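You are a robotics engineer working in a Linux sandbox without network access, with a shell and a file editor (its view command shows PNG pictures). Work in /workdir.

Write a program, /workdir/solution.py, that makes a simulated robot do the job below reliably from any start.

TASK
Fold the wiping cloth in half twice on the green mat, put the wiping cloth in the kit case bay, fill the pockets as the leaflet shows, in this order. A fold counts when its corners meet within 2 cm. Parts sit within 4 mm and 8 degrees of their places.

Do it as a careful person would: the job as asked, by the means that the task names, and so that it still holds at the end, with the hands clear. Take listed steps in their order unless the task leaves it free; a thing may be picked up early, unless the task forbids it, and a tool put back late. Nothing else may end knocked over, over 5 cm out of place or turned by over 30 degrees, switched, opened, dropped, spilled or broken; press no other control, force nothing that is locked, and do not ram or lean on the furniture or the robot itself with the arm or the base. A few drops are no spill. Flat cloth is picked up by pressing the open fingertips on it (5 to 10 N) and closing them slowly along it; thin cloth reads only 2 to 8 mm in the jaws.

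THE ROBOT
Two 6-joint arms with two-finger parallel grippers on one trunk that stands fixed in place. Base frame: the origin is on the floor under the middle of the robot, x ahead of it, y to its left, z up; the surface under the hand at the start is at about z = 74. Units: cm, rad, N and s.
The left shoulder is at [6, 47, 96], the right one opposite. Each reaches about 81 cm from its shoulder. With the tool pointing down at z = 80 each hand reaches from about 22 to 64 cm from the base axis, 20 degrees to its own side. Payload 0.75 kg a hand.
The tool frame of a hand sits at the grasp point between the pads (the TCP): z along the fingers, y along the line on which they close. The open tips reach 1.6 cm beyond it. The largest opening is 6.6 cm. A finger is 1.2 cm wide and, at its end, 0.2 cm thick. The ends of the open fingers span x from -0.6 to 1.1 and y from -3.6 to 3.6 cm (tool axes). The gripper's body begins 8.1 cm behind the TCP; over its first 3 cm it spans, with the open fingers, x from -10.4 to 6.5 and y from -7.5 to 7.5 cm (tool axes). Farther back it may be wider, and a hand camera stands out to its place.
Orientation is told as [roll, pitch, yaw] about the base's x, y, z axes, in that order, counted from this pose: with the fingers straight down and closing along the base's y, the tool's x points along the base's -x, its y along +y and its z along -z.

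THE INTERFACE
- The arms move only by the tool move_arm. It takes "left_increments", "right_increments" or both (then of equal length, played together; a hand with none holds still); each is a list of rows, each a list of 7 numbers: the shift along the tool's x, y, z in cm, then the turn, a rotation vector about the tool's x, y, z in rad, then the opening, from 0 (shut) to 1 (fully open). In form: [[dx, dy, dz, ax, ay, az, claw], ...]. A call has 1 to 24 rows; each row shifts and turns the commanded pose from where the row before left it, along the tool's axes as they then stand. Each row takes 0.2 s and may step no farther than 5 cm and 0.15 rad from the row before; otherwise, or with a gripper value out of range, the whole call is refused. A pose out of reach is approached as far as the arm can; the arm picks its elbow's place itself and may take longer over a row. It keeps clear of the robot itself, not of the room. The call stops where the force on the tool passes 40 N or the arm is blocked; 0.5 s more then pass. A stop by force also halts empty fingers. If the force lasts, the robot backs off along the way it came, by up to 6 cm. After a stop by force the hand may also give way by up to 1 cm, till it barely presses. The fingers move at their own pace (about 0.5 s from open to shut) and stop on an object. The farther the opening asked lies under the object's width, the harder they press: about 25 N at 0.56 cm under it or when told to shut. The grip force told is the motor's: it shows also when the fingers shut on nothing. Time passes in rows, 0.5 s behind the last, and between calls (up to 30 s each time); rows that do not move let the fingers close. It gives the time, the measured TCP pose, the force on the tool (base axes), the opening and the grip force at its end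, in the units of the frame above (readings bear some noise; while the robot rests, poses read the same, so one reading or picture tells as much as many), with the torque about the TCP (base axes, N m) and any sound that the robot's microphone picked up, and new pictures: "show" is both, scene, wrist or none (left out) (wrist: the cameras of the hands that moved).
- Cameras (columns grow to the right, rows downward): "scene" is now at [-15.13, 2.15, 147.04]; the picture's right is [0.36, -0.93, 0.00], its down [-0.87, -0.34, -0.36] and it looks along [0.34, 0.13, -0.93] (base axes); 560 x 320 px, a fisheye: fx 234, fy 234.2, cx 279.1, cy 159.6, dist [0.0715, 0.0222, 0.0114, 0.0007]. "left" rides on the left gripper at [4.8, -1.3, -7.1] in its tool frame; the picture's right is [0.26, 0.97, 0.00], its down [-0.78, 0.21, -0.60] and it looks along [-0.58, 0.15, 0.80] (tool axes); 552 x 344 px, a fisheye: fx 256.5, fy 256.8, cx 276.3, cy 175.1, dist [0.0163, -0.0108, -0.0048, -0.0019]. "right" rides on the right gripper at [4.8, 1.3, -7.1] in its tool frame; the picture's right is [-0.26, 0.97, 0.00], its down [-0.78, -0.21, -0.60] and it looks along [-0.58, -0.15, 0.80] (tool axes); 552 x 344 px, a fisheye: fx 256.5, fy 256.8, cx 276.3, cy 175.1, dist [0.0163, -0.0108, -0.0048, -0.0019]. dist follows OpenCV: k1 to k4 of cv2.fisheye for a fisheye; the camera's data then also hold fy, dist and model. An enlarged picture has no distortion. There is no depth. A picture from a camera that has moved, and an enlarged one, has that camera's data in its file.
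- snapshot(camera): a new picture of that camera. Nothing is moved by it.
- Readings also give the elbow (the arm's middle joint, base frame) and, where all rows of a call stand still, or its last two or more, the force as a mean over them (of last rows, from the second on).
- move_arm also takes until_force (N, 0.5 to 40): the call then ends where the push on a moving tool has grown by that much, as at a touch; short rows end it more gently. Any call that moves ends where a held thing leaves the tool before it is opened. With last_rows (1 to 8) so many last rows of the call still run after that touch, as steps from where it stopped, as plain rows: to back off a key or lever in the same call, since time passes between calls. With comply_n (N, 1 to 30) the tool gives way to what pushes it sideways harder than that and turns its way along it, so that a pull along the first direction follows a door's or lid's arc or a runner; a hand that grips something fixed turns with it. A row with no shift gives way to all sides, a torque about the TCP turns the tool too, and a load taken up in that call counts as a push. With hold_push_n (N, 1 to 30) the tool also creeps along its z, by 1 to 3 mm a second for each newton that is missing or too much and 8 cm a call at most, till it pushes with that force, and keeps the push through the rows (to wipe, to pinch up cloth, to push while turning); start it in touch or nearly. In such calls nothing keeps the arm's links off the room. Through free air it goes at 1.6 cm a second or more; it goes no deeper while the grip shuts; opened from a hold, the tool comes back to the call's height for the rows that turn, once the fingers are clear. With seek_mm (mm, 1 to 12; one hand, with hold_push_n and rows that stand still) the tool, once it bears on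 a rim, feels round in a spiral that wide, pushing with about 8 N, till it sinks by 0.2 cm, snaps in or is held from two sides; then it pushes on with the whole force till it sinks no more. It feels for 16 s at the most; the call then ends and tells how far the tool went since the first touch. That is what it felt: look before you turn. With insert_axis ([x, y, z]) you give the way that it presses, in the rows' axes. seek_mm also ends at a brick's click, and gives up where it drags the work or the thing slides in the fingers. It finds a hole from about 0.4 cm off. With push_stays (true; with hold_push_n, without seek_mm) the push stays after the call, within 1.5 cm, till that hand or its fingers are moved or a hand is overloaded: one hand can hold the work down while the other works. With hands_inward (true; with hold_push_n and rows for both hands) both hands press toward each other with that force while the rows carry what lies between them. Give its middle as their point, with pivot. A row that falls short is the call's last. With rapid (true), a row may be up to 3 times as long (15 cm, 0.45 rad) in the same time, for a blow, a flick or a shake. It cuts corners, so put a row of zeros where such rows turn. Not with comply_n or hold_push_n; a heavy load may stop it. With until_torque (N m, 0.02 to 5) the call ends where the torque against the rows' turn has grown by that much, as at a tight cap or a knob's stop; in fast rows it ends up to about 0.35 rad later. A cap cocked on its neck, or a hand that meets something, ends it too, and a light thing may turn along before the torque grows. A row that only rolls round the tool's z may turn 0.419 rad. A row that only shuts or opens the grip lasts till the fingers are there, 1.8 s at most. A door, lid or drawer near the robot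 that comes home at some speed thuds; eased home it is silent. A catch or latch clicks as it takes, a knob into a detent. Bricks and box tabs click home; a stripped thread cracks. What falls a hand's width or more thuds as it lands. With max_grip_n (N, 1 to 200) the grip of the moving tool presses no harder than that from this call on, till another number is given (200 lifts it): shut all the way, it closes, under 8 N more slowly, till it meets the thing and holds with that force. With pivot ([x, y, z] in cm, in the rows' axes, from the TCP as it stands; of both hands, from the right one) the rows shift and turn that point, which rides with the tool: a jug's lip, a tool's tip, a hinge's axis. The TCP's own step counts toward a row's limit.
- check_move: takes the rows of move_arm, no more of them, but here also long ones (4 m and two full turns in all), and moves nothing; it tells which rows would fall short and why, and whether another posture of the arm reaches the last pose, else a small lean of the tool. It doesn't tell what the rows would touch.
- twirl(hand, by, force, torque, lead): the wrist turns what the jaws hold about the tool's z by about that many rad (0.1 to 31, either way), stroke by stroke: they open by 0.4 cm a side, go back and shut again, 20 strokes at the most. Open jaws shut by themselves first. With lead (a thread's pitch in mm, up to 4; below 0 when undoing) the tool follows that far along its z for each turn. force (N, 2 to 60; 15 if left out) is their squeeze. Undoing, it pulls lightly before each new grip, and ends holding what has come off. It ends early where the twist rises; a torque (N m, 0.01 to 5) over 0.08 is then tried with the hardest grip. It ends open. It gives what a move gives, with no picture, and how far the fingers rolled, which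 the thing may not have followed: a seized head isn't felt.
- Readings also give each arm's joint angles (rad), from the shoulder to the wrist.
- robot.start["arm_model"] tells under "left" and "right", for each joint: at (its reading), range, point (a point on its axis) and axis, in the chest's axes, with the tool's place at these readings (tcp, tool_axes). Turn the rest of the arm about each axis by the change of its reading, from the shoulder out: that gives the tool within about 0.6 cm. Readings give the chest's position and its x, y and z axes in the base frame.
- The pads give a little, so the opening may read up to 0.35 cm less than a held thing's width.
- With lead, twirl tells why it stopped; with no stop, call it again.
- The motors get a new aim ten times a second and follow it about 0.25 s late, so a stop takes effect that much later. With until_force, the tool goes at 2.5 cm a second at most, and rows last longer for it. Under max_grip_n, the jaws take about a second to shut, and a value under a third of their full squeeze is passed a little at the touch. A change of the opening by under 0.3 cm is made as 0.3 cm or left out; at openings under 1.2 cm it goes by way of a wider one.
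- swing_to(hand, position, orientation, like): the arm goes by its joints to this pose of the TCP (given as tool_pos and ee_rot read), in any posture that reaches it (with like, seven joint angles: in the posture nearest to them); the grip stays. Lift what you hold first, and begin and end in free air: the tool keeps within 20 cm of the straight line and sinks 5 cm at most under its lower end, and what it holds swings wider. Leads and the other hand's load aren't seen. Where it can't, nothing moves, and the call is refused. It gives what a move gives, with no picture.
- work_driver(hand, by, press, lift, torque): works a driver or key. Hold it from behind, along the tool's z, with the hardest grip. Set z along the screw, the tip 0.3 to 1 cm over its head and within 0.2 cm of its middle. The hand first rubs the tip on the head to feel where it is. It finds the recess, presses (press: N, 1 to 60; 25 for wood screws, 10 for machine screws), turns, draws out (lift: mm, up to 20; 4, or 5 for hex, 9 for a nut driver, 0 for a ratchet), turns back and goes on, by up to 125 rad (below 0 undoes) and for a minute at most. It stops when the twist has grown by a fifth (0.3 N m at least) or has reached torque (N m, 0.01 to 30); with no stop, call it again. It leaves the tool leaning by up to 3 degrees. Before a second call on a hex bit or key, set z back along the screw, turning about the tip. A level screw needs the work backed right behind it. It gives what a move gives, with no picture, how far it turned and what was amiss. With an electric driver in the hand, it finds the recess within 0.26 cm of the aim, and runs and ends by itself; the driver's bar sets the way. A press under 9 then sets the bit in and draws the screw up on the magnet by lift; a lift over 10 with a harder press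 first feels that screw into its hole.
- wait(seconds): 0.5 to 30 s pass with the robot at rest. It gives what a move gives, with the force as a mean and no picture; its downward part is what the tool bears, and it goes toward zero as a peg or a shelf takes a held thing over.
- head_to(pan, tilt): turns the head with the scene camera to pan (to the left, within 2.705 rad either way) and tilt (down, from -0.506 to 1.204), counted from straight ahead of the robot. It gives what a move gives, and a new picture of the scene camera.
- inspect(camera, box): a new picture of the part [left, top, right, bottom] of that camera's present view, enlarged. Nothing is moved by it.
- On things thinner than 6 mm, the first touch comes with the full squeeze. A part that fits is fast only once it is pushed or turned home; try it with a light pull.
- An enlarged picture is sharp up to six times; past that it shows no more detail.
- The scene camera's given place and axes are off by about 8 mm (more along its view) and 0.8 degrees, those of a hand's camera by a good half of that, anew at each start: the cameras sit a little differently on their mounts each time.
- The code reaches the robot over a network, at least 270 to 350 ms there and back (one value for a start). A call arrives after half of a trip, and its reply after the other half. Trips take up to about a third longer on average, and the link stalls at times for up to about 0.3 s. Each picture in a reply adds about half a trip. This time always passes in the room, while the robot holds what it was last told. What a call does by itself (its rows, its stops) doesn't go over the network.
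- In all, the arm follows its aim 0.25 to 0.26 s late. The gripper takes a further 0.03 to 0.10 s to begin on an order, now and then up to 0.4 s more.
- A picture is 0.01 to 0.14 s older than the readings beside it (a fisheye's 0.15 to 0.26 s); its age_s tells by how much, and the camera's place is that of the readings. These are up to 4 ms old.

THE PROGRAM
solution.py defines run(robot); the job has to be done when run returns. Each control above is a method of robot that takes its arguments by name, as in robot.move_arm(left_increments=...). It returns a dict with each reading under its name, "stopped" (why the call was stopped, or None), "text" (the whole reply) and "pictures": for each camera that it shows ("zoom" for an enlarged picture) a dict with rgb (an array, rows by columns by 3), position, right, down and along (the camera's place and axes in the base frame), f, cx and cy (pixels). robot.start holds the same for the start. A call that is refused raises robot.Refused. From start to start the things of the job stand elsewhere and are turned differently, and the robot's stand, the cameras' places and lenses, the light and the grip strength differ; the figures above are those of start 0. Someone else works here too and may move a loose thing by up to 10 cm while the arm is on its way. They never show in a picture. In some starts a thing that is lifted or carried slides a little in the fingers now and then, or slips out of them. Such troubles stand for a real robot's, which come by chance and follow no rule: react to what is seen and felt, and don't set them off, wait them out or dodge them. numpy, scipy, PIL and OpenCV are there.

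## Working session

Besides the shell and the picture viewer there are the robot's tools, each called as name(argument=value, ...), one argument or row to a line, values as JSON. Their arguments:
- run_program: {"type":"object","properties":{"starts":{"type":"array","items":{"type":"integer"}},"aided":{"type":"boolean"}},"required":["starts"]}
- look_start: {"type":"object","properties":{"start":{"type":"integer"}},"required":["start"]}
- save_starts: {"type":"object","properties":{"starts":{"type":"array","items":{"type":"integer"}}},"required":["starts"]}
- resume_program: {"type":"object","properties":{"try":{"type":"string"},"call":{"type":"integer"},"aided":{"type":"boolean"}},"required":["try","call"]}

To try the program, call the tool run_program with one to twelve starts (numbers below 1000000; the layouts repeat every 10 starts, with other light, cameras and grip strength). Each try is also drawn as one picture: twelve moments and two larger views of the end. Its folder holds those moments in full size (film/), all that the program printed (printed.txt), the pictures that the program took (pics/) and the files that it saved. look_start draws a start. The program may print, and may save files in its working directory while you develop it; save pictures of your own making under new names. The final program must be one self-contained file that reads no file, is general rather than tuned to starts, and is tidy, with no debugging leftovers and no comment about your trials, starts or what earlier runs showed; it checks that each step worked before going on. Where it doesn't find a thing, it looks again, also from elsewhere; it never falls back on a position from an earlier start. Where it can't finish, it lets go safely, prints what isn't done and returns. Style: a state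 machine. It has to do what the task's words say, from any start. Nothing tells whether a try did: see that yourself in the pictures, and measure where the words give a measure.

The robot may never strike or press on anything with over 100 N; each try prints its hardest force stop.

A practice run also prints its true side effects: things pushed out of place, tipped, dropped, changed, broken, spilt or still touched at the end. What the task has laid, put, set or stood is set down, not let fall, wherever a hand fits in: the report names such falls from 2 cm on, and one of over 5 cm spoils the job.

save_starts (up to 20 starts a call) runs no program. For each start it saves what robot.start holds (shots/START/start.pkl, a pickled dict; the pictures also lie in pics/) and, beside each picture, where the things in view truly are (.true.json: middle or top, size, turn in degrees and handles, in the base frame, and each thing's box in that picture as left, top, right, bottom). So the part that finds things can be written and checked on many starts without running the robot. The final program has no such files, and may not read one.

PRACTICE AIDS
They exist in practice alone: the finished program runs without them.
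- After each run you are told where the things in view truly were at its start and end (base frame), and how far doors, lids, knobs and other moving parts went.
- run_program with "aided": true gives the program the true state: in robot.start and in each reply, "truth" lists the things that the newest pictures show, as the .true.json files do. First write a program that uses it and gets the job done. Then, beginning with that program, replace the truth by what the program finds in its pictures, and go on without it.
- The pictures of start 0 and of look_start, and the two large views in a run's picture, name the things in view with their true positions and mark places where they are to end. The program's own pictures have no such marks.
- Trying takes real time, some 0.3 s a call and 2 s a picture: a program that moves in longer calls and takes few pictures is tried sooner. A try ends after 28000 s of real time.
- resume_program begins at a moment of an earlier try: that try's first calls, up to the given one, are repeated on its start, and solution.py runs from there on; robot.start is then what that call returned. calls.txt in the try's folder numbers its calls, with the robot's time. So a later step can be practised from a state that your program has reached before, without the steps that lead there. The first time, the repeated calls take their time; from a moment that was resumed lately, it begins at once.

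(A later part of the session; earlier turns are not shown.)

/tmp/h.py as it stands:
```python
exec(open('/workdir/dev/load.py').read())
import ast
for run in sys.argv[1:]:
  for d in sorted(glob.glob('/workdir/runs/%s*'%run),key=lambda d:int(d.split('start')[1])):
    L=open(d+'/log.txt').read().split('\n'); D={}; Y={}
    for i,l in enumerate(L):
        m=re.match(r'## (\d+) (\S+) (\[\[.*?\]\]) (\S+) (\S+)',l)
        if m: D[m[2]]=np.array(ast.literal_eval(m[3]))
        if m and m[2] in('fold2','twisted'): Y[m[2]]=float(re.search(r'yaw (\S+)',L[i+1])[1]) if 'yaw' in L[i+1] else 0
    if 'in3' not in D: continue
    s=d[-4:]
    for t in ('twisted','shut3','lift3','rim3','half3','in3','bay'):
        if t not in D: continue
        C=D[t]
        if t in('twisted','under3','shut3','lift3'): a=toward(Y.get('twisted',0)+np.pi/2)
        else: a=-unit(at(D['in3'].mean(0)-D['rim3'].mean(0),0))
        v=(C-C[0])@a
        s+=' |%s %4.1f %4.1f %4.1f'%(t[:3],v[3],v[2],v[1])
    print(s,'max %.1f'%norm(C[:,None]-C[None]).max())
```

run_program(
  starts=[500,501,502,503,504,505,506,507,508,509,510,514],
  aided=true,
)

```text
start 500: the program ran to its end; ended at 452 s after 234 calls; force stops 0; side effects: none; picture: runs/052_start500/film.png
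truly, at the start (base frame, cm): wiping cloth middle [48.6, 9.9, 74.1], its own corners [[30.6, 25.3, 74.1], [33.3, -6.9, 74.1], [65.5, -4.9, 74.1], [62.9, 27.3, 74.1]], 100% lying open; green mat top [48.5, 10.0, 74.0], turned -90.0 degrees; kit case bay top [52.5, -25.8, 74.4], turned 86.0 degrees; kit case middle [46.6, -25.3, 76.0], turned 86.0 degrees; air duster can middle [72.6, 31.2, 78.8], turned -16.0 degrees; swab tube middle [32.3, 37.9, 78.2], turned -21.0 degrees; solvent bottle middle [58.7, 54.7, 78.2], turned -72.0 degrees; grease stick middle [49.1, 57.6, 77.7], turned 135.0 degrees; wipes box middle [37.7, 56.0, 76.9], turned -66.0 degrees; ferrule cleaner middle [59.5, 42.1, 78.0], turned 2.0 degrees; eye loupe middle [31.7, 58.3, 76.5], turned 137.0 degrees; dust cap pot middle [51.2, 33.6, 76.5], turned 147.0 degrees
truly, at the end (base frame, cm): wiping cloth middle [52.6, -26.9, 75.1], its own corners [[60.0, -19.9, 74.5], [59.8, -19.2, 75.0], [60.0, -17.6, 74.6], [60.4, -20.6, 74.6]], 27% lying open; green mat top [48.5, 10.0, 74.0], turned -90.0 degrees; kit case bay top [52.8, -25.9, 74.4], turned 85.0 degrees; kit case middle [47.0, -25.4, 76.0], turned 85.0 degrees; air duster can middle [33.9, -33.1, 80.0], turned -96.0 degrees; swab tube middle [32.3, 37.9, 78.2], turned -21.0 degrees; solvent bottle middle [58.7, 54.7, 78.2], turned -72.0 degrees; grease stick middle [49.1, 57.6, 77.7], turned 135.0 degrees; wipes box middle [37.7, 56.0, 76.9], turned -66.0 degrees; ferrule cleaner middle [59.5, 42.1, 78.0], turned 2.0 degrees; eye loupe middle [31.7, 58.3, 76.5], turned 137.0 degrees; dust cap pot middle [51.2, 33.6, 76.5], turned 147.0 degrees; black coax jumper middle [34.1, -49.0, 74.3]; black coax plug middle [42.7, -51.4, 74.7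], turned 85.0 degrees; aerial board middle [40.0, -75.0, 76.1], turned -90.0 degrees; black coax plug middle [42.7, -46.6, 74.7], turned 86.0 degrees
Not done: seat the swab tube; seat the solvent bottle; seat the grease stick; seat the wipes box; seat the ferrule cleaner; seat the eye loupe; seat the dust cap pot

start 501: the program ran to its end; ended at 447 s after 233 calls; force stops 0; side effects: none; picture: runs/052_start501/film.png
truly, at the start (base frame, cm): wiping cloth middle [48.6, -0.1, 74.1], its own corners [[30.6, 15.3, 74.1], [33.2, -16.9, 74.1], [65.5, -14.9, 74.1], [62.9, 17.3, 74.1]], 100% lying open; green mat top [48.5, 0.0, 74.0], turned -90.0 degrees; kit case bay top [41.4, -34.6, 74.4], turned -110.0 degrees; kit case middle [46.9, -36.6, 76.0], turned -110.0 degrees; air duster can middle [58.2, 45.7, 78.8], turned 67.0 degrees; swab tube middle [27.6, 26.1, 78.2], turned 11.0 degrees; solvent bottle middle [38.5, 38.1, 78.2], turned -166.0 degrees; grease stick middle [49.1, 36.4, 77.7], turned -159.0 degrees; wipes box middle [48.0, 29.0, 76.9], turned 17.0 degrees; ferrule cleaner middle [68.4, 27.1, 78.0], turned -70.0 degrees; eye loupe middle [55.3, 38.1, 76.5], turned -148.0 degrees; dust cap pot middle [63.0, 27.1, 76.5], turned -57.0 degrees
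truly, at the end (base frame, cm): wiping cloth middle [39.9, -34.2, 75.0], its own corners [[49.9, -29.0, 74.5], [49.5, -31.0, 75.1], [50.0, -29.5, 74.9], [49.5, -30.0, 74.7]], 27% lying open; green mat top [48.5, 0.0, 74.0], turned -90.0 degrees; kit case bay top [41.4, -34.6, 74.4], turned -110.0 degrees; kit case middle [46.9, -36.6, 76.0], turned -110.0 degrees; air duster can middle [61.8, -32.5, 80.0], turned -28.0 degrees; swab tube middle [27.6, 26.1, 78.2], turned 11.0 degrees; solvent bottle middle [38.5, 38.1, 78.2], turned -166.0 degrees; grease stick middle [49.1, 36.4, 77.7], turned -159.0 degrees; wipes box middle [48.0, 29.0, 76.9], turned 17.0 degrees; ferrule cleaner middle [68.4, 27.1, 78.0], turned -70.0 degrees; eye loupe middle [55.3, 38.1, 76.5], turned -148.0 degrees; dust cap pot middle [63.0, 27.1, 76.5], turned -57.0 degrees; black coax jumper middle [34.1, -59.0, 74.3]; black coax plug middle [42.7, -61.4, 74.7], turned 85.0 degrees; black coax plug middle [42.7, -56.6, 74.7], turned 86.0 degrees; yellow coax plug middle [50.3, -61.4, 74.7], turned -91.0 degrees
Not done: seat the swab tube; seat the solvent bottle; seat the grease stick; seat the wipes box; seat the ferrule cleaner; seat the eye loupe; seat the dust cap pot

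start 502: the program ran to its end; ended at 430 s after 232 calls; force stops 0; side effects: none; picture: runs/052_start502/film.png
truly, at the start (base frame, cm): wiping cloth middle [46.5, 2.5, 74.1], its own corners [[28.0, 17.2, 74.1], [31.8, -14.9, 74.1], [63.9, -11.7, 74.1], [60.1, 20.4, 74.1]], 100% lying open; green mat top [48.5, 0.0, 74.0], turned -90.0 degrees; kit case bay top [45.9, -32.8, 74.4], turned -87.0 degrees; kit case middle [51.8, -32.4, 76.0], turned -87.0 degrees; air duster can middle [33.8, 42.9, 78.8], turned 108.0 degrees; swab tube middle [44.9, 26.8, 78.2], turned 20.0 degrees; solvent bottle middle [50.8, 31.5, 78.2], turned 27.0 degrees; grease stick middle [67.7, 42.3, 77.7], turned 81.0 degrees; wipes box middle [47.7, 41.3, 76.9], turned -134.0 degrees; ferrule cleaner middle [68.7, 27.5, 78.0], turned 110.0 degrees; eye loupe middle [54.2, 44.1, 76.5], turned -32.0 degrees; dust cap pot middle [31.2, 31.9, 76.5], turned -146.0 degrees
truly, at the end (base frame, cm): wiping cloth middle [45.4, -32.9, 75.0], its own corners [[54.1, -26.1, 74.5], [54.1, -27.6, 75.1], [54.2, -26.1, 75.0], [54.2, -27.0, 74.7]], 27% lying open; green mat top [48.5, 0.0, 74.0], turned -90.0 degrees; kit case bay top [46.0, -32.7, 74.4], turned -87.0 degrees; kit case middle [51.9, -32.4, 76.0], turned -87.0 degrees; air duster can middle [63.9, -22.7, 80.0], turned 18.0 degrees; swab tube middle [44.9, 26.8, 78.2], turned 20.0 degrees; solvent bottle middle [50.8, 31.5, 78.2], turned 27.0 degrees; grease stick middle [67.7, 42.3, 77.7], turned 81.0 degrees; wipes box middle [47.7, 41.3, 76.9], turned -134.0 degrees; ferrule cleaner middle [68.7, 27.5, 78.0], turned 110.0 degrees; eye loupe middle [54.2, 44.1, 76.5], turned -32.0 degrees;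 dust cap pot middle [31.2, 31.9, 76.5], turned -146.0 degrees; black coax jumper middle [34.1, -59.0, 74.3]; black coax plug middle [42.7, -61.4, 74.7], turned 85.0 degrees; black coax plug middle [42.7, -56.6, 74.7], turned 86.0 degrees; yellow coax plug middle [50.3, -61.4, 74.7], turned -91.0 degrees
Not done: seat the swab tube; seat the solvent bottle; seat the grease stick; seat the wipes box; seat the ferrule cleaner; seat the eye loupe; seat the dust cap pot

start 503: the program ran to its end; ended at 467 s after 237 calls; force stops 0; side effects: none; picture: runs/052_start503/film.png
truly, at the start (base frame, cm): wiping cloth middle [39.8, 6.1, 74.1], its own corners [[24.3, 23.9, 74.1], [22.4, -8.4, 74.1], [54.5, -10.9, 74.1], [56.5, 21.3, 74.1]], 100% lying open; green mat top [43.5, 5.0, 74.0], turned -90.0 degrees; kit case bay top [40.2, -36.2, 74.4], turned -89.0 degrees; kit case middle [46.1, -36.2, 76.0], turned -89.0 degrees; air duster can middle [51.9, 37.9, 78.8], turned -20.0 degrees; swab tube middle [30.0, 34.2, 78.2], turned 108.0 degrees; solvent bottle middle [65.4, 30.3, 78.2], turned 106.0 degrees; grease stick middle [59.5, 32.1, 77.7], turned -95.0 degrees; wipes box middle [35.9, 50.6, 76.9], turned -119.0 degrees; ferrule cleaner middle [23.8, 36.1, 78.0], turned 35.0 degrees; eye loupe middle [42.4, 40.3, 76.5], turned 45.0 degrees; dust cap pot middle [68.0, 43.3, 76.5], turned 7.0 degrees
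truly, at the end (base frame, cm): wiping cloth middle [39.5, -35.6, 75.0], its own corners [[47.3, -27.4, 74.5], [47.6, -29.7, 75.0], [47.7, -27.8, 75.0], [47.4, -28.1, 74.7]], 26% lying open; green mat top [43.5, 5.0, 74.0], turned -90.0 degrees; kit case bay top [40.6, -35.7, 74.4], turned -90.0 degrees; kit case middle [46.5, -35.7, 76.0], turned -90.0 degrees; air duster can middle [58.8, -26.8, 80.0], turned 32.0 degrees; swab tube middle [30.0, 34.2, 78.2], turned 108.0 degrees; solvent bottle middle [65.4, 30.3, 78.2], turned 106.0 degrees; grease stick middle [59.5, 32.1, 77.7], turned -95.0 degrees; wipes box middle [35.9, 50.6, 76.9], turned -119.0 degrees; ferrule cleaner middle [23.8, 36.1, 78.0], turned 35.0 degrees; eye loupe middle [42.4, 40.3, 76.5], turned 45.0 degrees; dust cap pot middle [68.0, 43.3, 76.5], turned 7.0 degrees; black coax jumper middle [29.1, -54.0, 74.3]; black coax plug middle [37.7, -56.4, 74.7], turned 85.0 degrees; black coax plug middle [37.7, -51.6, 74.7], turned 86.0 degrees; yellow coax plug middle [45.3, -56.4, 74.7], turned -91.0 degrees
Not done: seat the swab tube; seat the solvent bottle; seat the grease stick; seat the wipes box; seat the ferrule cleaner; seat the eye loupe; seat the dust cap pot

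start 504: the program ran to its end; ended at 429 s after 230 calls; force stops 0; side effects: none; picture: runs/052_start504/film.png
truly, at the start (base frame, cm): wiping cloth middle [47.5, 5.6, 74.1], its own corners [[28.6, 19.7, 74.1], [33.4, -12.2, 74.1], [65.4, -8.0, 74.4], [60.6, 23.9, 74.1]], 100% lying open; green mat top [43.5, 5.0, 74.0], turned -90.0 degrees; kit case bay top [45.4, -33.8, 74.4], turned 98.0 degrees; kit case middle [39.5, -34.6, 76.0], turned 98.0 degrees; air duster can middle [30.9, 41.7, 78.8], turned 116.0 degrees; swab tube middle [68.8, 23.4, 78.2], turned -51.0 degrees; solvent bottle middle [59.4, 37.6, 78.2], turned 132.0 degrees; grease stick middle [23.5, 36.2, 77.7], turned 58.0 degrees; wipes box middle [29.0, 33.7, 76.9], turned -107.0 degrees; ferrule cleaner middle [35.6, 28.7, 78.0], turned -95.0 degrees; eye loupe middle [44.8, 30.7, 76.5], turned 34.0 degrees; dust cap pot middle [52.9, 41.4, 76.5], turned 78.0 degrees
truly, at the end (base frame, cm): wiping cloth middle [44.8, -33.7, 75.0], its own corners [[52.1, -24.8, 74.5], [51.7, -26.9, 75.2], [51.6, -24.7, 74.7], [52.4, -26.3, 74.6]], 27% lying open; green mat top [43.5, 5.0, 74.0], turned -90.0 degrees; kit case bay top [45.4, -33.8, 74.4], turned 98.0 degrees; kit case middle [39.6, -34.6, 76.0], turned 98.0 degrees; air duster can middle [28.5, -45.3, 80.0], turned -50.0 degrees; swab tube middle [68.8, 23.4, 78.2], turned -51.0 degrees; solvent bottle middle [59.4, 37.6, 78.2], turned 132.0 degrees; grease stick middle [23.5, 36.2, 77.7], turned 58.0 degrees; wipes box middle [29.0, 33.7, 76.9], turned -107.0 degrees; ferrule cleaner middle [35.6, 28.7, 78.0], turned -95.0 degrees; eye loupe middle [44.8, 30.7, 76.5], turned 34.0 degrees; dust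 cap pot middle [52.9, 41.4, 76.5], turned 78.0 degrees; black coax jumper middle [29.1, -54.0, 74.3]; black coax plug middle [37.7, -56.4, 74.7], turned 85.0 degrees; black coax plug middle [37.7, -51.6, 74.7], turned 86.0 degrees; yellow coax plug middle [45.3, -56.4, 74.7], turned -91.0 degrees
Not done: seat the swab tube; seat the solvent bottle; seat the grease stick; seat the wipes box; seat the ferrule cleaner; seat the eye loupe; seat the dust cap pot

start 505: the program ran to its end; ended at 483 s after 265 calls; force stops 0; side effects: none; picture: runs/052_start505/film.png
truly, at the start (base frame, cm): wiping cloth middle [51.0, 3.8, 74.1], its own corners [[34.1, 20.3, 74.1], [34.7, -12.0, 74.1], [67.0, -12.1, 74.1], [66.5, 20.2, 74.1]], 100% lying open; green mat top [48.5, 0.0, 74.0], turned -90.0 degrees; kit case bay top [45.5, -30.7, 74.4], turned -175.0 degrees; kit case middle [46.0, -36.6, 76.0], turned -175.0 degrees; air duster can middle [63.5, 35.5, 78.8], turned 47.0 degrees; swab tube middle [46.2, 27.2, 78.2], turned -122.0 degrees; solvent bottle middle [68.9, 28.1, 78.2], turned 156.0 degrees; grease stick middle [70.5, 36.6, 77.7], turned -84.0 degrees; wipes box middle [50.7, 36.4, 76.9], turned 174.0 degrees; ferrule cleaner middle [32.8, 40.3, 78.0], turned -67.0 degrees; eye loupe middle [73.7, 21.3, 76.5], turned -116.0 degrees; dust cap pot middle [35.2, 29.7, 76.5], turned 148.0 degrees
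truly, at the end (base frame, cm): wiping cloth middle [44.2, -30.7, 75.0], its own corners [[50.6, -21.5, 74.5], [50.8, -23.4, 75.1], [50.6, -21.6, 74.9], [51.0, -22.3, 74.7]], 27% lying open; green mat top [48.5, 0.0, 74.0], turned -90.0 degrees; kit case bay top [45.5, -30.8, 74.4], turned -175.0 degrees; kit case middle [46.0, -36.7, 76.0], turned -175.0 degrees; air duster can middle [56.1, -48.3, 80.0], turned -117.0 degrees; swab tube middle [46.2, 27.2, 78.2], turned -122.0 degrees; solvent bottle middle [68.9, 28.1, 78.2], turned 156.0 degrees; grease stick middle [70.5, 36.6, 77.7], turned -84.0 degrees; wipes box middle [50.7, 36.4, 76.9], turned 174.0 degrees; ferrule cleaner middle [32.8, 40.3, 78.0], turned -67.0 degrees; eye loupe middle [73.7, 21.3, 76.5], turned -116.0 degrees; dust cap pot middle [35.2, 29.7, 76.5], turned 148.0 degrees; black coax jumper middle [34.1, -59.0, 74.3]; black coax plug middle [42.7, -61.4, 74.7], turned 85.0 degrees; black coax plug middle [42.7, -56.6, 74.7], turned 86.0 degrees; yellow coax plug middle [50.3, -61.4, 74.7], turned -91.0 degrees
Not done: seat the swab tube; seat the solvent bottle; seat the grease stick; seat the wipes box; seat the ferrule cleaner; seat the eye loupe; seat the dust cap pot

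start 506: the program ran to its end; ended at 454 s after 235 calls; force stops 0; side effects: none; picture: runs/052_start506/film.png
truly, at the start (base frame, cm): wiping cloth middle [43.2, 8.7, 74.1], its own corners [[24.7, 23.4, 74.1], [28.5, -8.7, 74.1], [60.6, -5.5, 74.1], [56.8, 26.6, 74.1]], 100% lying open; green mat top [43.5, 5.0, 74.0], turned -90.0 degrees; kit case bay top [38.0, -32.7, 74.4], turned -91.0 degrees; kit case middle [43.9, -32.9, 76.0], turned -91.0 degrees; air duster can middle [29.5, 54.3, 78.8], turned -9.0 degrees; swab tube middle [46.2, 38.1, 78.2], turned -157.0 degrees; solvent bottle middle [63.3, 42.7, 78.2], turned -18.0 degrees; grease stick middle [50.5, 29.3, 77.7], turned -138.0 degrees; wipes box middle [54.2, 36.0, 76.9], turned -44.0 degrees; ferrule cleaner middle [27.6, 42.9, 78.0], turned -79.0 degrees; eye loupe middle [36.3, 33.0, 76.5], turned 168.0 degrees; dust cap pot middle [27.9, 32.9, 76.5], turned 120.0 degrees; leaflet middle [72.6, -17.7, 87.3], turned -90.0 degrees
truly, at the end (base frame, cm): wiping cloth middle [37.6, -32.4, 75.0], its own corners [[45.3, -24.4, 74.5], [45.4, -26.1, 75.3], [45.7, -24.5, 74.9], [45.3, -26.0, 74.7]], 26% lying open; green mat top [43.5, 5.0, 74.0], turned -90.0 degrees; kit case bay top [37.7, -33.1, 74.4], turned -92.0 degrees; kit case middle [43.6, -33.3, 76.0], turned -92.0 degrees; air duster can middle [56.1, -24.6, 80.0], turned -73.0 degrees; swab tube middle [46.2, 38.1, 78.2], turned -157.0 degrees; solvent bottle middle [63.3, 42.7, 78.2], turned -18.0 degrees; grease stick middle [50.5, 29.3, 77.7], turned -138.0 degrees; wipes box middle [54.2, 36.0, 76.9], turned -44.0 degrees; ferrule cleaner middle [27.6, 42.9, 78.0], turned -79.0 degrees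; eye loupe middle [36.3, 33.0, 76.5], turned 168.0 degrees; dust cap pot middle [27.9, 32.9, 76.5], turned 120.0 degrees; black coax jumper middle [29.1, -54.0, 74.3]; black coax plug middle [37.7, -56.4, 74.7], turned 85.0 degrees; black coax plug middle [37.7, -51.6, 74.7], turned 86.0 degrees; yellow coax plug middle [45.3, -56.4, 74.7], turned -91.0 degrees
Not done: seat the swab tube; seat the solvent bottle; seat the grease stick; seat the wipes box; seat the ferrule cleaner; seat the eye loupe; seat the dust cap pot

start 507: the program ran to its end; ended at 389 s after 211 calls; force stops 0; side effects: none; picture: runs/052_start507/film.png
truly, at the start (base frame, cm): wiping cloth middle [43.6, 4.9, 74.1], its own corners [[25.6, 20.3, 74.1], [28.3, -11.9, 74.1], [60.5, -9.9, 74.1], [57.9, 22.3, 74.1]], 100% lying open; green mat top [43.5, 5.0, 74.0], turned -90.0 degrees; kit case bay top [32.6, -28.9, 74.4], turned -83.0 degrees; kit case middle [38.4, -28.1, 76.0], turned -83.0 degrees; air duster can middle [67.7, 31.7, 78.8], turned 178.0 degrees; swab tube middle [55.0, 39.2, 78.2], turned 94.0 degrees; solvent bottle middle [62.0, 41.6, 78.2], turned -97.0 degrees; grease stick middle [45.6, 43.5, 77.7], turned -135.0 degrees; wipes box middle [23.9, 32.2, 76.9], turned 119.0 degrees; ferrule cleaner middle [22.7, 38.9, 78.0], turned 66.0 degrees; eye loupe middle [36.2, 40.8, 76.5], turned 111.0 degrees; dust cap pot middle [40.4, 29.4, 76.5], turned 153.0 degrees; leaflet middle [71.1, -24.4, 87.3], turned -90.0 degrees
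truly, at the end (base frame, cm): wiping cloth middle [31.9, -29.7, 74.9], its own corners [[36.7, -19.5, 74.5], [39.5, -24.3, 74.9], [39.9, -21.5, 74.8], [40.0, -22.1, 74.5]], 29% lying open; green mat top [43.5, 5.0, 74.0], turned -90.0 degrees; kit case bay top [32.6, -29.3, 74.4], turned -84.0 degrees; kit case middle [38.5, -28.6, 76.0], turned -84.0 degrees; air duster can middle [67.7, 31.7, 78.8], turned 178.0 degrees; swab tube middle [55.0, 39.2, 78.2], turned 94.0 degrees; solvent bottle middle [62.0, 41.6, 78.2], turned -97.0 degrees; grease stick middle [45.6, 43.5, 77.7], turned -135.0 degrees; wipes box middle [23.9, 32.2, 76.9], turned 119.0 degrees; ferrule cleaner middle [22.7, 38.9, 78.0], turned 66.0 degrees; eye loupe middle [36.2, 40.8, 76.5], turned 111.0 degrees; dust cap pot middle [40.4, 29.4, 76.5], turned 153.0 degrees; black coax jumper middle [29.1, -54.0, 74.3]; black coax plug middle [37.7, -56.4, 74.7], turned 85.0 degrees; black coax plug middle [37.7, -51.6, 74.7], turned 86.0 degrees; yellow coax plug middle [45.3, -56.4, 74.7], turned -91.0 degrees
fold_second: the cloth's lower layer does not lift
Not done: seat the air duster can; seat the swab tube; seat the solvent bottle; seat the grease stick; seat the wipes box; seat the ferrule cleaner; seat the eye loupe; seat the dust cap pot

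start 508: the program ran to its end; ended at 456 s after 236 calls; force stops 0; side effects: none; picture: runs/052_start508/film.png
truly, at the start (base frame, cm): wiping cloth middle [48.6, -0.1, 74.1], its own corners [[30.6, 15.3, 74.1], [33.2, -16.9, 74.1], [65.5, -14.9, 74.1], [62.9, 17.3, 74.1]], 100% lying open; green mat top [48.5, 0.0, 74.0], turned -90.0 degrees; kit case bay top [41.8, -32.9, 74.4], turned -96.0 degrees; kit case middle [47.6, -33.5, 76.0], turned -96.0 degrees; air duster can middle [44.8, 29.6, 78.8], turned 157.0 degrees; swab tube middle [57.2, 37.9, 78.2], turned 38.0 degrees; solvent bottle middle [71.9, 23.8, 78.2], turned -29.0 degrees; grease stick middle [65.0, 27.0, 77.7], turned -102.0 degrees; wipes box middle [45.1, 46.9, 76.9], turned 16.0 degrees; ferrule cleaner middle [29.2, 33.0, 78.0], turned -178.0 degrees; eye loupe middle [36.5, 38.9, 76.5], turned -155.0 degrees; dust cap pot middle [30.0, 27.2, 76.5], turned 41.0 degrees
truly, at the end (base frame, cm): wiping cloth middle [41.1, -33.5, 75.0], its own corners [[50.1, -27.1, 74.5], [49.9, -28.7, 75.1], [50.6, -27.3, 74.9], [50.2, -28.0, 74.7]], 27% lying open; green mat top [48.5, 0.0, 74.0], turned -90.0 degrees; kit case bay top [41.9, -32.7, 74.4], turned -96.0 degrees; kit case middle [47.8, -33.3, 76.0], turned -96.0 degrees; air duster can middle [61.2, -25.7, 80.0], turned 137.0 degrees; swab tube middle [57.2, 37.9, 78.2], turned 38.0 degrees; solvent bottle middle [71.9, 23.8, 78.2], turned -29.0 degrees; grease stick middle [65.0, 27.0, 77.7], turned -102.0 degrees; wipes box middle [45.1, 46.9, 76.9], turned 16.0 degrees; ferrule cleaner middle [29.2, 33.0, 78.0], turned -178.0 degrees; eye loupe middle [36.5, 38.9, 76.5], turned -155.0 degrees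; dust cap pot middle [30.0, 27.2, 76.5], turned 41.0 degrees; black coax jumper middle [34.1, -59.0, 74.3]; black coax plug middle [42.7, -61.4, 74.7], turned 85.0 degrees; black coax plug middle [42.7, -56.6, 74.7], turned 86.0 degrees; yellow coax plug middle [50.3, -61.4, 74.7], turned -91.0 degrees
Not done: seat the swab tube; seat the solvent bottle; seat the grease stick; seat the wipes box; seat the ferrule cleaner; seat the eye loupe; seat the dust cap pot

start 509: the program ran to its end; ended at 447 s after 235 calls; force stops 0; side effects: none; picture: runs/052_start509/film.png
truly, at the start (base frame, cm): wiping cloth middle [44.6, -0.9, 74.1], its own corners [[30.2, 17.8, 74.1], [26.3, -14.3, 74.1], [58.3, -18.8, 74.1], [62.2, 13.3, 74.1]], 100% lying open; green mat top [48.5, 0.0, 74.0], turned -90.0 degrees; kit case bay top [42.7, -38.0, 74.4], turned -76.0 degrees; kit case middle [48.4, -36.5, 76.0], turned -76.0 degrees; air duster can middle [39.9, 27.9, 78.8], turned 179.0 degrees; swab tube middle [34.0, 39.7, 78.2], turned -139.0 degrees; solvent bottle middle [31.2, 33.3, 78.2], turned 16.0 degrees; grease stick middle [50.8, 37.9, 77.7], turned -91.0 degrees; wipes box middle [58.6, 46.1, 76.9], turned -178.0 degrees; ferrule cleaner middle [54.2, 30.2, 78.0], turned -49.0 degrees; eye loupe middle [75.4, 21.2, 76.5], turned -29.0 degrees; dust cap pot middle [40.5, 35.8, 76.5], turned -48.0 degrees
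truly, at the end (base frame, cm): wiping cloth middle [41.4, -37.5, 75.0], its own corners [[47.1, -27.8, 74.5], [46.6, -29.0, 75.0], [46.5, -27.5, 74.9], [47.2, -28.6, 74.7]], 26% lying open; green mat top [48.5, 0.0, 74.0], turned -90.0 degrees; kit case bay top [42.5, -37.6, 74.4], turned -77.0 degrees; kit case middle [48.3, -36.3, 76.0], turned -77.0 degrees; air duster can middle [58.3, -24.7, 80.0], turned 152.0 degrees; swab tube middle [34.0, 39.7, 78.2], turned -139.0 degrees; solvent bottle middle [31.2, 33.3, 78.2], turned 16.0 degrees; grease stick middle [50.8, 37.9, 77.7], turned -91.0 degrees; wipes box middle [58.6, 46.1, 76.9], turned -178.0 degrees; ferrule cleaner middle [54.2, 30.2, 78.0], turned -49.0 degrees; eye loupe middle [75.4, 21.2, 76.5], turned -29.0 degrees; dust cap pot middle [40.5, 35.8, 76.5], turned -48.0 degrees; black coax jumper middle [34.1, -59.0, 74.3]; black coax plug middle [42.7, -61.4, 74.7], turned 85.0 degrees; black coax plug middle [42.7, -56.6, 74.7], turned 86.0 degrees; yellow coax plug middle [50.3, -61.4, 74.7], turned -91.0 degrees
Not done: seat the swab tube; seat the solvent bottle; seat the grease stick; seat the wipes box; seat the ferrule cleaner; seat the eye loupe; seat the dust cap pot

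start 510: the program ran to its end; ended at 393 s after 209 calls; force stops 0; side effects: none; picture: runs/052_start510/film.png
truly, at the start (base frame, cm): wiping cloth middle [48.6, 9.9, 74.1], its own corners [[30.6, 25.4, 74.1], [33.3, -6.9, 74.1], [65.5, -4.9, 74.1], [62.9, 27.3, 74.1]], 100% lying open; green mat top [48.5, 10.0, 74.0], turned -90.0 degrees; kit case bay top [52.5, -25.7, 74.4], turned 86.0 degrees; kit case middle [46.6, -25.3, 76.0], turned 86.0 degrees; air duster can middle [72.6, 31.2, 78.8], turned -16.0 degrees; swab tube middle [32.3, 37.9, 78.2], turned -21.0 degrees; solvent bottle middle [58.7, 54.8, 78.2], turned -72.0 degrees; grease stick middle [49.1, 57.6, 77.7], turned 135.0 degrees; wipes box middle [37.7, 56.0, 76.9], turned -66.0 degrees; ferrule cleaner middle [59.5, 42.1, 78.0], turned 2.0 degrees; eye loupe middle [31.7, 58.3, 76.5], turned 137.0 degrees; dust cap pot middle [51.2, 33.6, 76.5], turned 147.0 degrees; leaflet middle [77.6, -9.1, 87.3], turned -85.0 degrees
truly, at the end (base frame, cm): wiping cloth middle [51.7, -26.7, 75.2], its own corners [[58.9, -19.3, 74.5], [59.5, -19.5, 75.0], [59.7, -18.0, 74.5], [59.2, -20.4, 74.6]], 27% lying open; green mat top [48.5, 10.0, 74.0], turned -90.0 degrees; kit case bay top [52.5, -25.8, 74.4], turned 86.0 degrees; kit case middle [46.6, -25.3, 76.0], turned 86.0 degrees; air duster can middle [72.6, 31.2, 78.8], turned -16.0 degrees; swab tube middle [32.3, 37.9, 78.2], turned -21.0 degrees; solvent bottle middle [58.7, 54.8, 78.2], turned -72.0 degrees; grease stick middle [49.1, 57.6, 77.7], turned 135.0 degrees; wipes box middle [37.7, 56.0, 76.9], turned -66.0 degrees; ferrule cleaner middle [59.5, 42.1, 78.0], turned 2.0 degrees; eye loupe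 middle [31.7, 58.3, 76.5], turned 137.0 degrees; dust cap pot middle [51.2, 33.6, 76.5], turned 147.0 degrees; black coax jumper middle [34.1, -49.0, 74.3]; aerial board middle [40.0, -75.0, 76.1], turned -90.0 degrees; black coax plug middle [42.7, -51.4, 74.7], turned 85.0 degrees; black coax plug middle [42.7, -46.6, 74.7], turned 86.0 degrees
fold_second: the cloth's lower layer does not lift
Not done: seat the air duster can; seat the swab tube; seat the solvent bottle; seat the grease stick; seat the wipes box; seat the ferrule cleaner; seat the eye loupe; seat the dust cap pot

start 514: the program ran to its end; ended at 464 s after 241 calls; force stops 0; side effects: none; picture: runs/052_start514/film.png
truly, at the start (base frame, cm): wiping cloth middle [47.5, 5.6, 74.1], its own corners [[28.5, 19.8, 74.1], [33.4, -12.2, 74.1], [65.4, -8.0, 74.4], [60.6, 24.0, 74.1]], 100% lying open; green mat top [43.5, 5.0, 74.0], turned -90.0 degrees; kit case bay top [45.4, -33.8, 74.4], turned 98.0 degrees; kit case middle [39.6, -34.6, 76.0], turned 98.0 degrees; air duster can middle [30.9, 41.7, 78.8], turned 116.0 degrees; swab tube middle [68.7, 23.4, 78.2], turned -51.0 degrees; solvent bottle middle [59.3, 37.6, 78.2], turned 132.0 degrees; grease stick middle [23.5, 36.2, 77.7], turned 58.0 degrees; wipes box middle [29.0, 33.7, 76.9], turned -106.0 degrees; ferrule cleaner middle [35.6, 28.7, 78.0], turned -95.0 degrees; eye loupe middle [44.8, 30.7, 76.5], turned 34.0 degrees; dust cap pot middle [52.9, 41.4, 76.5], turned 78.0 degrees; leaflet middle [73.6, -22.4, 87.3], turned -92.0 degrees
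truly, at the end (base frame, cm): wiping cloth middle [44.1, -32.5, 75.0], its own corners [[50.3, -22.3, 74.5], [49.7, -25.8, 75.1], [50.0, -23.2, 75.0], [51.5, -24.2, 74.5]], 27% lying open; green mat top [43.5, 5.0, 74.0], turned -90.0 degrees; kit case bay top [45.4, -33.8, 74.4], turned 98.0 degrees; kit case middle [39.6, -34.6, 76.0], turned 98.0 degrees; air duster can middle [28.5, -45.3, 80.0], turned -54.0 degrees; swab tube middle [68.7, 23.4, 78.2], turned -51.0 degrees; solvent bottle middle [59.3, 37.6, 78.2], turned 132.0 degrees; grease stick middle [23.5, 36.2, 77.7], turned 58.0 degrees; wipes box middle [29.0, 33.7, 76.9], turned -106.0 degrees; ferrule cleaner middle [35.6, 28.7, 78.0], turned -95.0 degrees; eye loupe middle [44.8, 30.7, 76.5], turned 34.0 degrees; dust cap pot middle [52.9, 41.4, 76.5], turned 78.0 degrees; black coax jumper middle [29.1, -54.0, 74.3]; black coax plug middle [37.7, -56.4, 74.7], turned 85.0 degrees; black coax plug middle [37.7, -51.6, 74.7], turned 86.0 degrees; yellow coax plug middle [45.3, -56.4, 74.7], turned -91.0 degrees
Not done: seat the swab tube; seat the solvent bottle; seat the grease stick; seat the wipes box; seat the ferrule cleaner; seat the eye loupe; seat the dust cap pot
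```

```bash
cd /workdir; python3 dev/pairs.py '052*'; python3 /tmp/g.py 052; python3 /tmp/h.py 052 | head -80
```

```text
t500 |turned -1.0  0.4 -0.9  0.5 |fold2 -0.9  0.4  0.3  1.0  0.2 -0.3  1.2 |bay -0.6  0.4  1.6  0.1  1.9 -0.4  3.0
t501 |turned -0.9  0.3 -0.7  0.2 |fold2 -0.9  0.2  1.2  0.2 -0.2  0.2  1.3 |bay -1.1 -0.1  1.6  0.1 -0.7  0.3  2.1
t502 |turned -0.8  0.2 -0.7  0.3 |fold2 -0.9  0.2  0.9  0.2  0.2 -0.4  1.1 |bay -1.0  0.0  1.5  0.2 -0.3 -0.0  1.7
t503 |turned -0.9  0.4 -0.7  0.3 |fold2 -0.7  0.5  0.9  0.6 -0.2 -0.0  1.1 |bay -0.6  0.1  1.9  0.2 -1.0  0.3  2.3
t504 |turned -1.4  0.5 -1.7  0.2 |fold2 -1.4  0.6  1.7  0.1  0.2 -0.5  1.9 |bay -1.5  0.1  2.2  0.2 -0.2 -0.6  2.3
t505 |turned -0.8  0.4 -0.7  0.5 |fold2 -0.8  0.6  0.9  0.4  0.0 -0.2  1.0 |bay -0.9  0.5  1.7 -0.3 -0.6 -0.1  2.0
t506 |turned -0.7  0.3 -0.7  0.3 |fold2 -0.7  0.3  1.0  0.3  0.5  0.2  1.4 |bay -1.6  0.0  1.6  0.3 -0.1  0.3  1.9
t507 |turned -2.5  2.9 -2.5  0.4 |fold2 -2.5  3.2  2.8  0.5 -2.2  1.7  5.7 |bay -2.8  3.2  2.8  0.5 -2.2  1.2  5.6
t508 |turned -0.8  0.3 -0.7  0.6 |fold2 -0.7  0.4  0.8  0.7  0.4 -0.0  1.1 |bay -0.9  0.1  1.4  0.6 -0.4  0.1  1.7
t509 |turned -0.6  0.1 -0.6  0.4 |fold2 -0.6  0.1  0.5  0.6  0.6 -0.2  1.2 |bay -0.8 -0.1  1.6  0.4  0.2 -0.6  1.6
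t510 |turned -1.1  0.3 -1.1  0.3 |fold2 -1.0  0.5  1.1  0.2  0.7  0.5  1.8 |bay -1.1  0.3  1.5  0.1  1.1  0.5  2.5
t514 |turned -1.7  0.5 -2.0  0.4 |fold2 -1.8  0.7  1.6  0.2 -0.2 -0.9  2.1 |bay -2.0  1.0  2.5  0.7 -1.1 -1.2  3.6
3-0 (ahead,out) 2-1 (ahead,out) off (ahead,out) max
fold1    [-1.04  0.48 -0.79  0.36] [0.53 0.74 0.49 0.18]
turned   [-1.1   0.53 -1.08  0.35] [0.51 0.72 0.6  0.13]
fold2    [-1.08  0.64  1.15  0.4   0.01  0.02  1.75] [0.54 0.79 0.62 0.26 0.71 0.62 1.24]
twisted  [-1.12  0.58  1.23  0.45  0.02 -0.04  1.84] [0.55 0.8  0.55 0.19 0.76 0.62 1.22]
bay      [-1.24  0.46  1.82  0.26 -0.29 -0.03  2.52] [0.61 0.87 0.43 0.25 1.   0.61 1.07]
t500 hold [3.5 3.7] |la1 -2.1 -1.5 |la0 -0.3 -1.4 |la2 -0.0 -1.4 y-0.1 z4.3 |fo2  0.2 -0.3 y-1.8 z0.2 |twd  0.6 -0.2 |un3  0.7 -0.3 |sh3  0.8 -0.3 |li3  1.0 -0.2 |bay  1.9 -0.4
t501 hold [3.1 4. ] |la1 -1.9 -0.9 |la0 -0.2 -1.2 |la2 -0.4 -1.2 y 0.0 z3.6 |fo2 -0.2  0.2 y-4.5 z0.4 |twd -0.2  0.2 |un3 -0.2  0.2 |sh3 -0.2  0.2 |li3 -0.4  0.3 |bay -0.7  0.3
t502 hold [3.4 3.5] |la1 -2.4 -1.6 |la0 -0.6 -1.7 |la2 -0.3 -1.8 y 0.0 z4.1 |fo2  0.2 -0.4 y-4.6 z0.4 |twd  0.2 -0.4 |un3  0.2 -0.4 |sh3  0.2 -0.4 |li3  0.1 -0.3 |bay -0.3 -0.0
t503 hold [3.2 3.7] |la1 -1.9 -1.5 |la0 -0.2 -1.5 |la2 -0.1 -1.3 y-0.1 z3.6 |fo2 -0.2 -0.0 y-5.0 z0.5 |twd -0.3 -0.1 |un3 -0.3 -0.1 |sh3 -0.3 -0.1 |li3 -0.5 -0.0 |bay -1.0  0.3
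t504 hold [2.9 4. ] |la1 -2.0 -1.2 |la0 -0.4 -1.4 |la2 -0.6 -1.4 y 0.0 z3.9 |fo2  0.2 -0.5 y-4.1 z0.4 |twd  0.2 -0.6 |un3  0.2 -0.6 |sh3  0.2 -0.5 |li3  0.1 -0.5 |bay -0.2 -0.6
t505 hold [3.1 3.7] |la1 -1.8 -1.2 |la0 -0.4 -1.6 |la2 -0.5 -1.5 y 0.0 z4.2 |fo2  0.0 -0.2 y-4.2 z0.4 |twd  0.0 -0.7 |un3  0.0 -0.6 |sh3  0.0 -0.7 |li3 -0.0 -0.7 |bay -0.6 -0.1
t506 hold [3.5 3.5] |la1 -2.3 -2.2 |la0 -0.5 -2.4 |la2 -0.3 -2.6 y-0.0 z4.4 |fo2  0.5  0.2 y-5.4 z0.4 |twd  0.5  0.3 |un3  0.5  0.3 |sh3  0.5  0.3 |li3  0.3  0.4 |bay -0.1  0.3
t507 hold [3.3 3.4] |la1 -4.5 -0.2 |la0 -3.1  0.0 |la2 -2.6  0.1 y 0.0 z3.4 |fo2 -2.2  1.7 y-4.5 z0.3 |twd -2.3  1.5 |un3 -2.3  1.6 |sh3 -2.3  1.6 |li3 -2.4  1.4 |bay -2.2  1.2
t508 hold [3.2 3.3] |la1 -1.8 -1.3 |la0 -0.2 -1.3 |la2 -0.1 -1.3 y 0.0 z3.8 |fo2  0.4 -0.0 y-4.2 z0.3 |twd  0.2 -0.0 |un3  0.2 -0.0 |sh3  0.3  0.1 |li3  0.1  0.1 |bay -0.4  0.1
t509 hold [3.2 4. ] |la1 -1.8 -1.2 |la0  0.2 -1.6 |la2 -0.1 -1.6 y 0.0 z3.8 |fo2  0.6 -0.2 y-5.0 z0.3 |twd  0.5 -0.2 |un3  0.5 -0.2 |sh3  0.4 -0.1 |li3  0.2 -0.3 |bay  0.2 -0.6
t510 hold [3.  3.9] |la1 -1.9 -1.2 |la0 -0.3 -1.2 |la2 -0.4 -1.3 y 0.0 z4.3 |fo2  0.7  0.5 y-4.6 z0.3 |twd  0.8  0.6 |un3  0.8  0.6 |sh3  0.7  0.6 |li3  0.8  0.5 |bay  1.1  0.5
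t514 hold [2.6 4. ] |la1 -2.1 -1.4 |la0 -0.5 -1.8 |la2  0.0 -2.3 y-1.0 z3.8 |fo2 -0.2 -0.9 y-5.4 z0.6 |twd -0.1 -0.9 |un3 -0.1 -1.0 |sh3 -0.2 -0.9 |li3 -0.5 -1.1 |bay -1.1 -1.2
t500 |twi -0.9  0.6 -0.3 |shu -0.9  0.8 -0.2 |lif -0.8  1.0  0.1 |rim -0.7  1.7  0.8 |hal  0.8  2.4  1.9 |in3 -0.7  2.2  0.7 |bay -0.6  2.4  0.8 max 3.0
t501 |twi -0.9 -0.0 -1.2 |shu -0.9 -0.0 -1.2 |lif -1.0 -0.0 -1.6 |rim -1.0 -0.1 -1.7 |hal -0.8 -0.3 -0.7 |in3 -1.1 -0.5 -2.2 |bay -1.1 -0.5 -2.0 max 2.1
t502 |twi -0.8  0.2 -0.6 |shu -0.8  0.2 -0.7 |lif -0.8  0.2 -0.8 |rim -0.9  0.3 -0.9 |hal  0.7  1.6  0.7 |in3 -0.9 -0.0 -1.5 |bay -1.0 -0.1 -1.6 max 1.7
t503 |twi -0.8 -0.1 -1.1 |shu -0.7 -0.1 -1.1 |lif -0.7 -0.1 -1.4 |rim -0.7 -0.1 -1.7 |hal -0.6 -0.0 -0.7 |in3 -0.6 -0.4 -2.2 |bay -0.6 -0.3 -2.2 max 2.3
t504 |twi -1.5  0.3 -1.4 |shu -1.5  0.3 -1.4 |lif -1.5  0.3 -1.6 |rim -1.5  0.3 -1.6 |hal -0.4  0.5  0.2 |in3 -1.5  0.2 -2.0 |bay -1.5  0.2 -2.0 max 2.3
t505 |twi -0.9  0.2 -1.1 |shu -0.9  0.2 -1.1 |lif -1.0  0.2 -1.2 |rim -0.8  0.3 -1.4 |hal -0.5  0.4 -0.3 |in3 -0.9 -0.2 -1.9 |bay -0.9 -0.2 -1.9 max 2.0
t506 |twi -0.7  0.6 -0.4 |shu -0.9  0.6 -0.5 |lif -0.9  0.6 -0.8 |rim -1.1  0.4 -1.0 |hal -1.0  0.0 -0.6 |in3 -1.7 -0.2 -1.8 |bay -1.6 -0.1 -1.7 max 1.9
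t507 |twi -2.6 -2.2 -4.9 |shu -2.6 -2.2 -5.0 |lif -2.9 -2.4 -5.2 |rim -3.3 -2.7 -5.1 |hal -2.5 -2.2 -3.8 |in3 -2.9 -2.4 -5.0 |bay -2.8 -2.2 -4.9 max 5.6
t508 |twi -0.8  0.3 -0.5 |shu -0.9  0.3 -0.5 |lif -0.8  0.4 -0.9 |rim -0.9  0.2 -1.0 |hal  0.7  1.4  0.3 |in3 -0.8 -0.1 -1.4 |bay -0.9 -0.2 -1.6 max 1.7
t509 |twi -0.6  0.5 -0.1 |shu -0.7  0.5 -0.4 |lif -0.6  0.5 -0.8 |rim -0.8  0.5 -0.8 |hal -0.5  0.6 -0.0 |in3 -0.8  0.5 -1.0 |bay -0.8  0.6 -1.0 max 1.6
t510 |twi -1.1  0.7 -0.3 |shu -1.1  0.7 -0.5 |lif -1.1  0.8 -0.4 |rim -1.1  0.9 -0.3 |hal -0.3  0.9  0.5 |in3 -1.1  1.3 -0.2 |bay -1.1  1.3 -0.2 max 2.5
t514 |twi -1.8 -0.2 -1.9 |shu -1.9 -0.3 -2.0 |lif -1.8 -0.2 -2.5 |rim -2.0 -0.5 -2.9 |hal -1.9 -0.5 -2.5 |in3 -2.1 -1.0 -3.4 |bay -2.0 -0.9 -3.4 max 3.6
```

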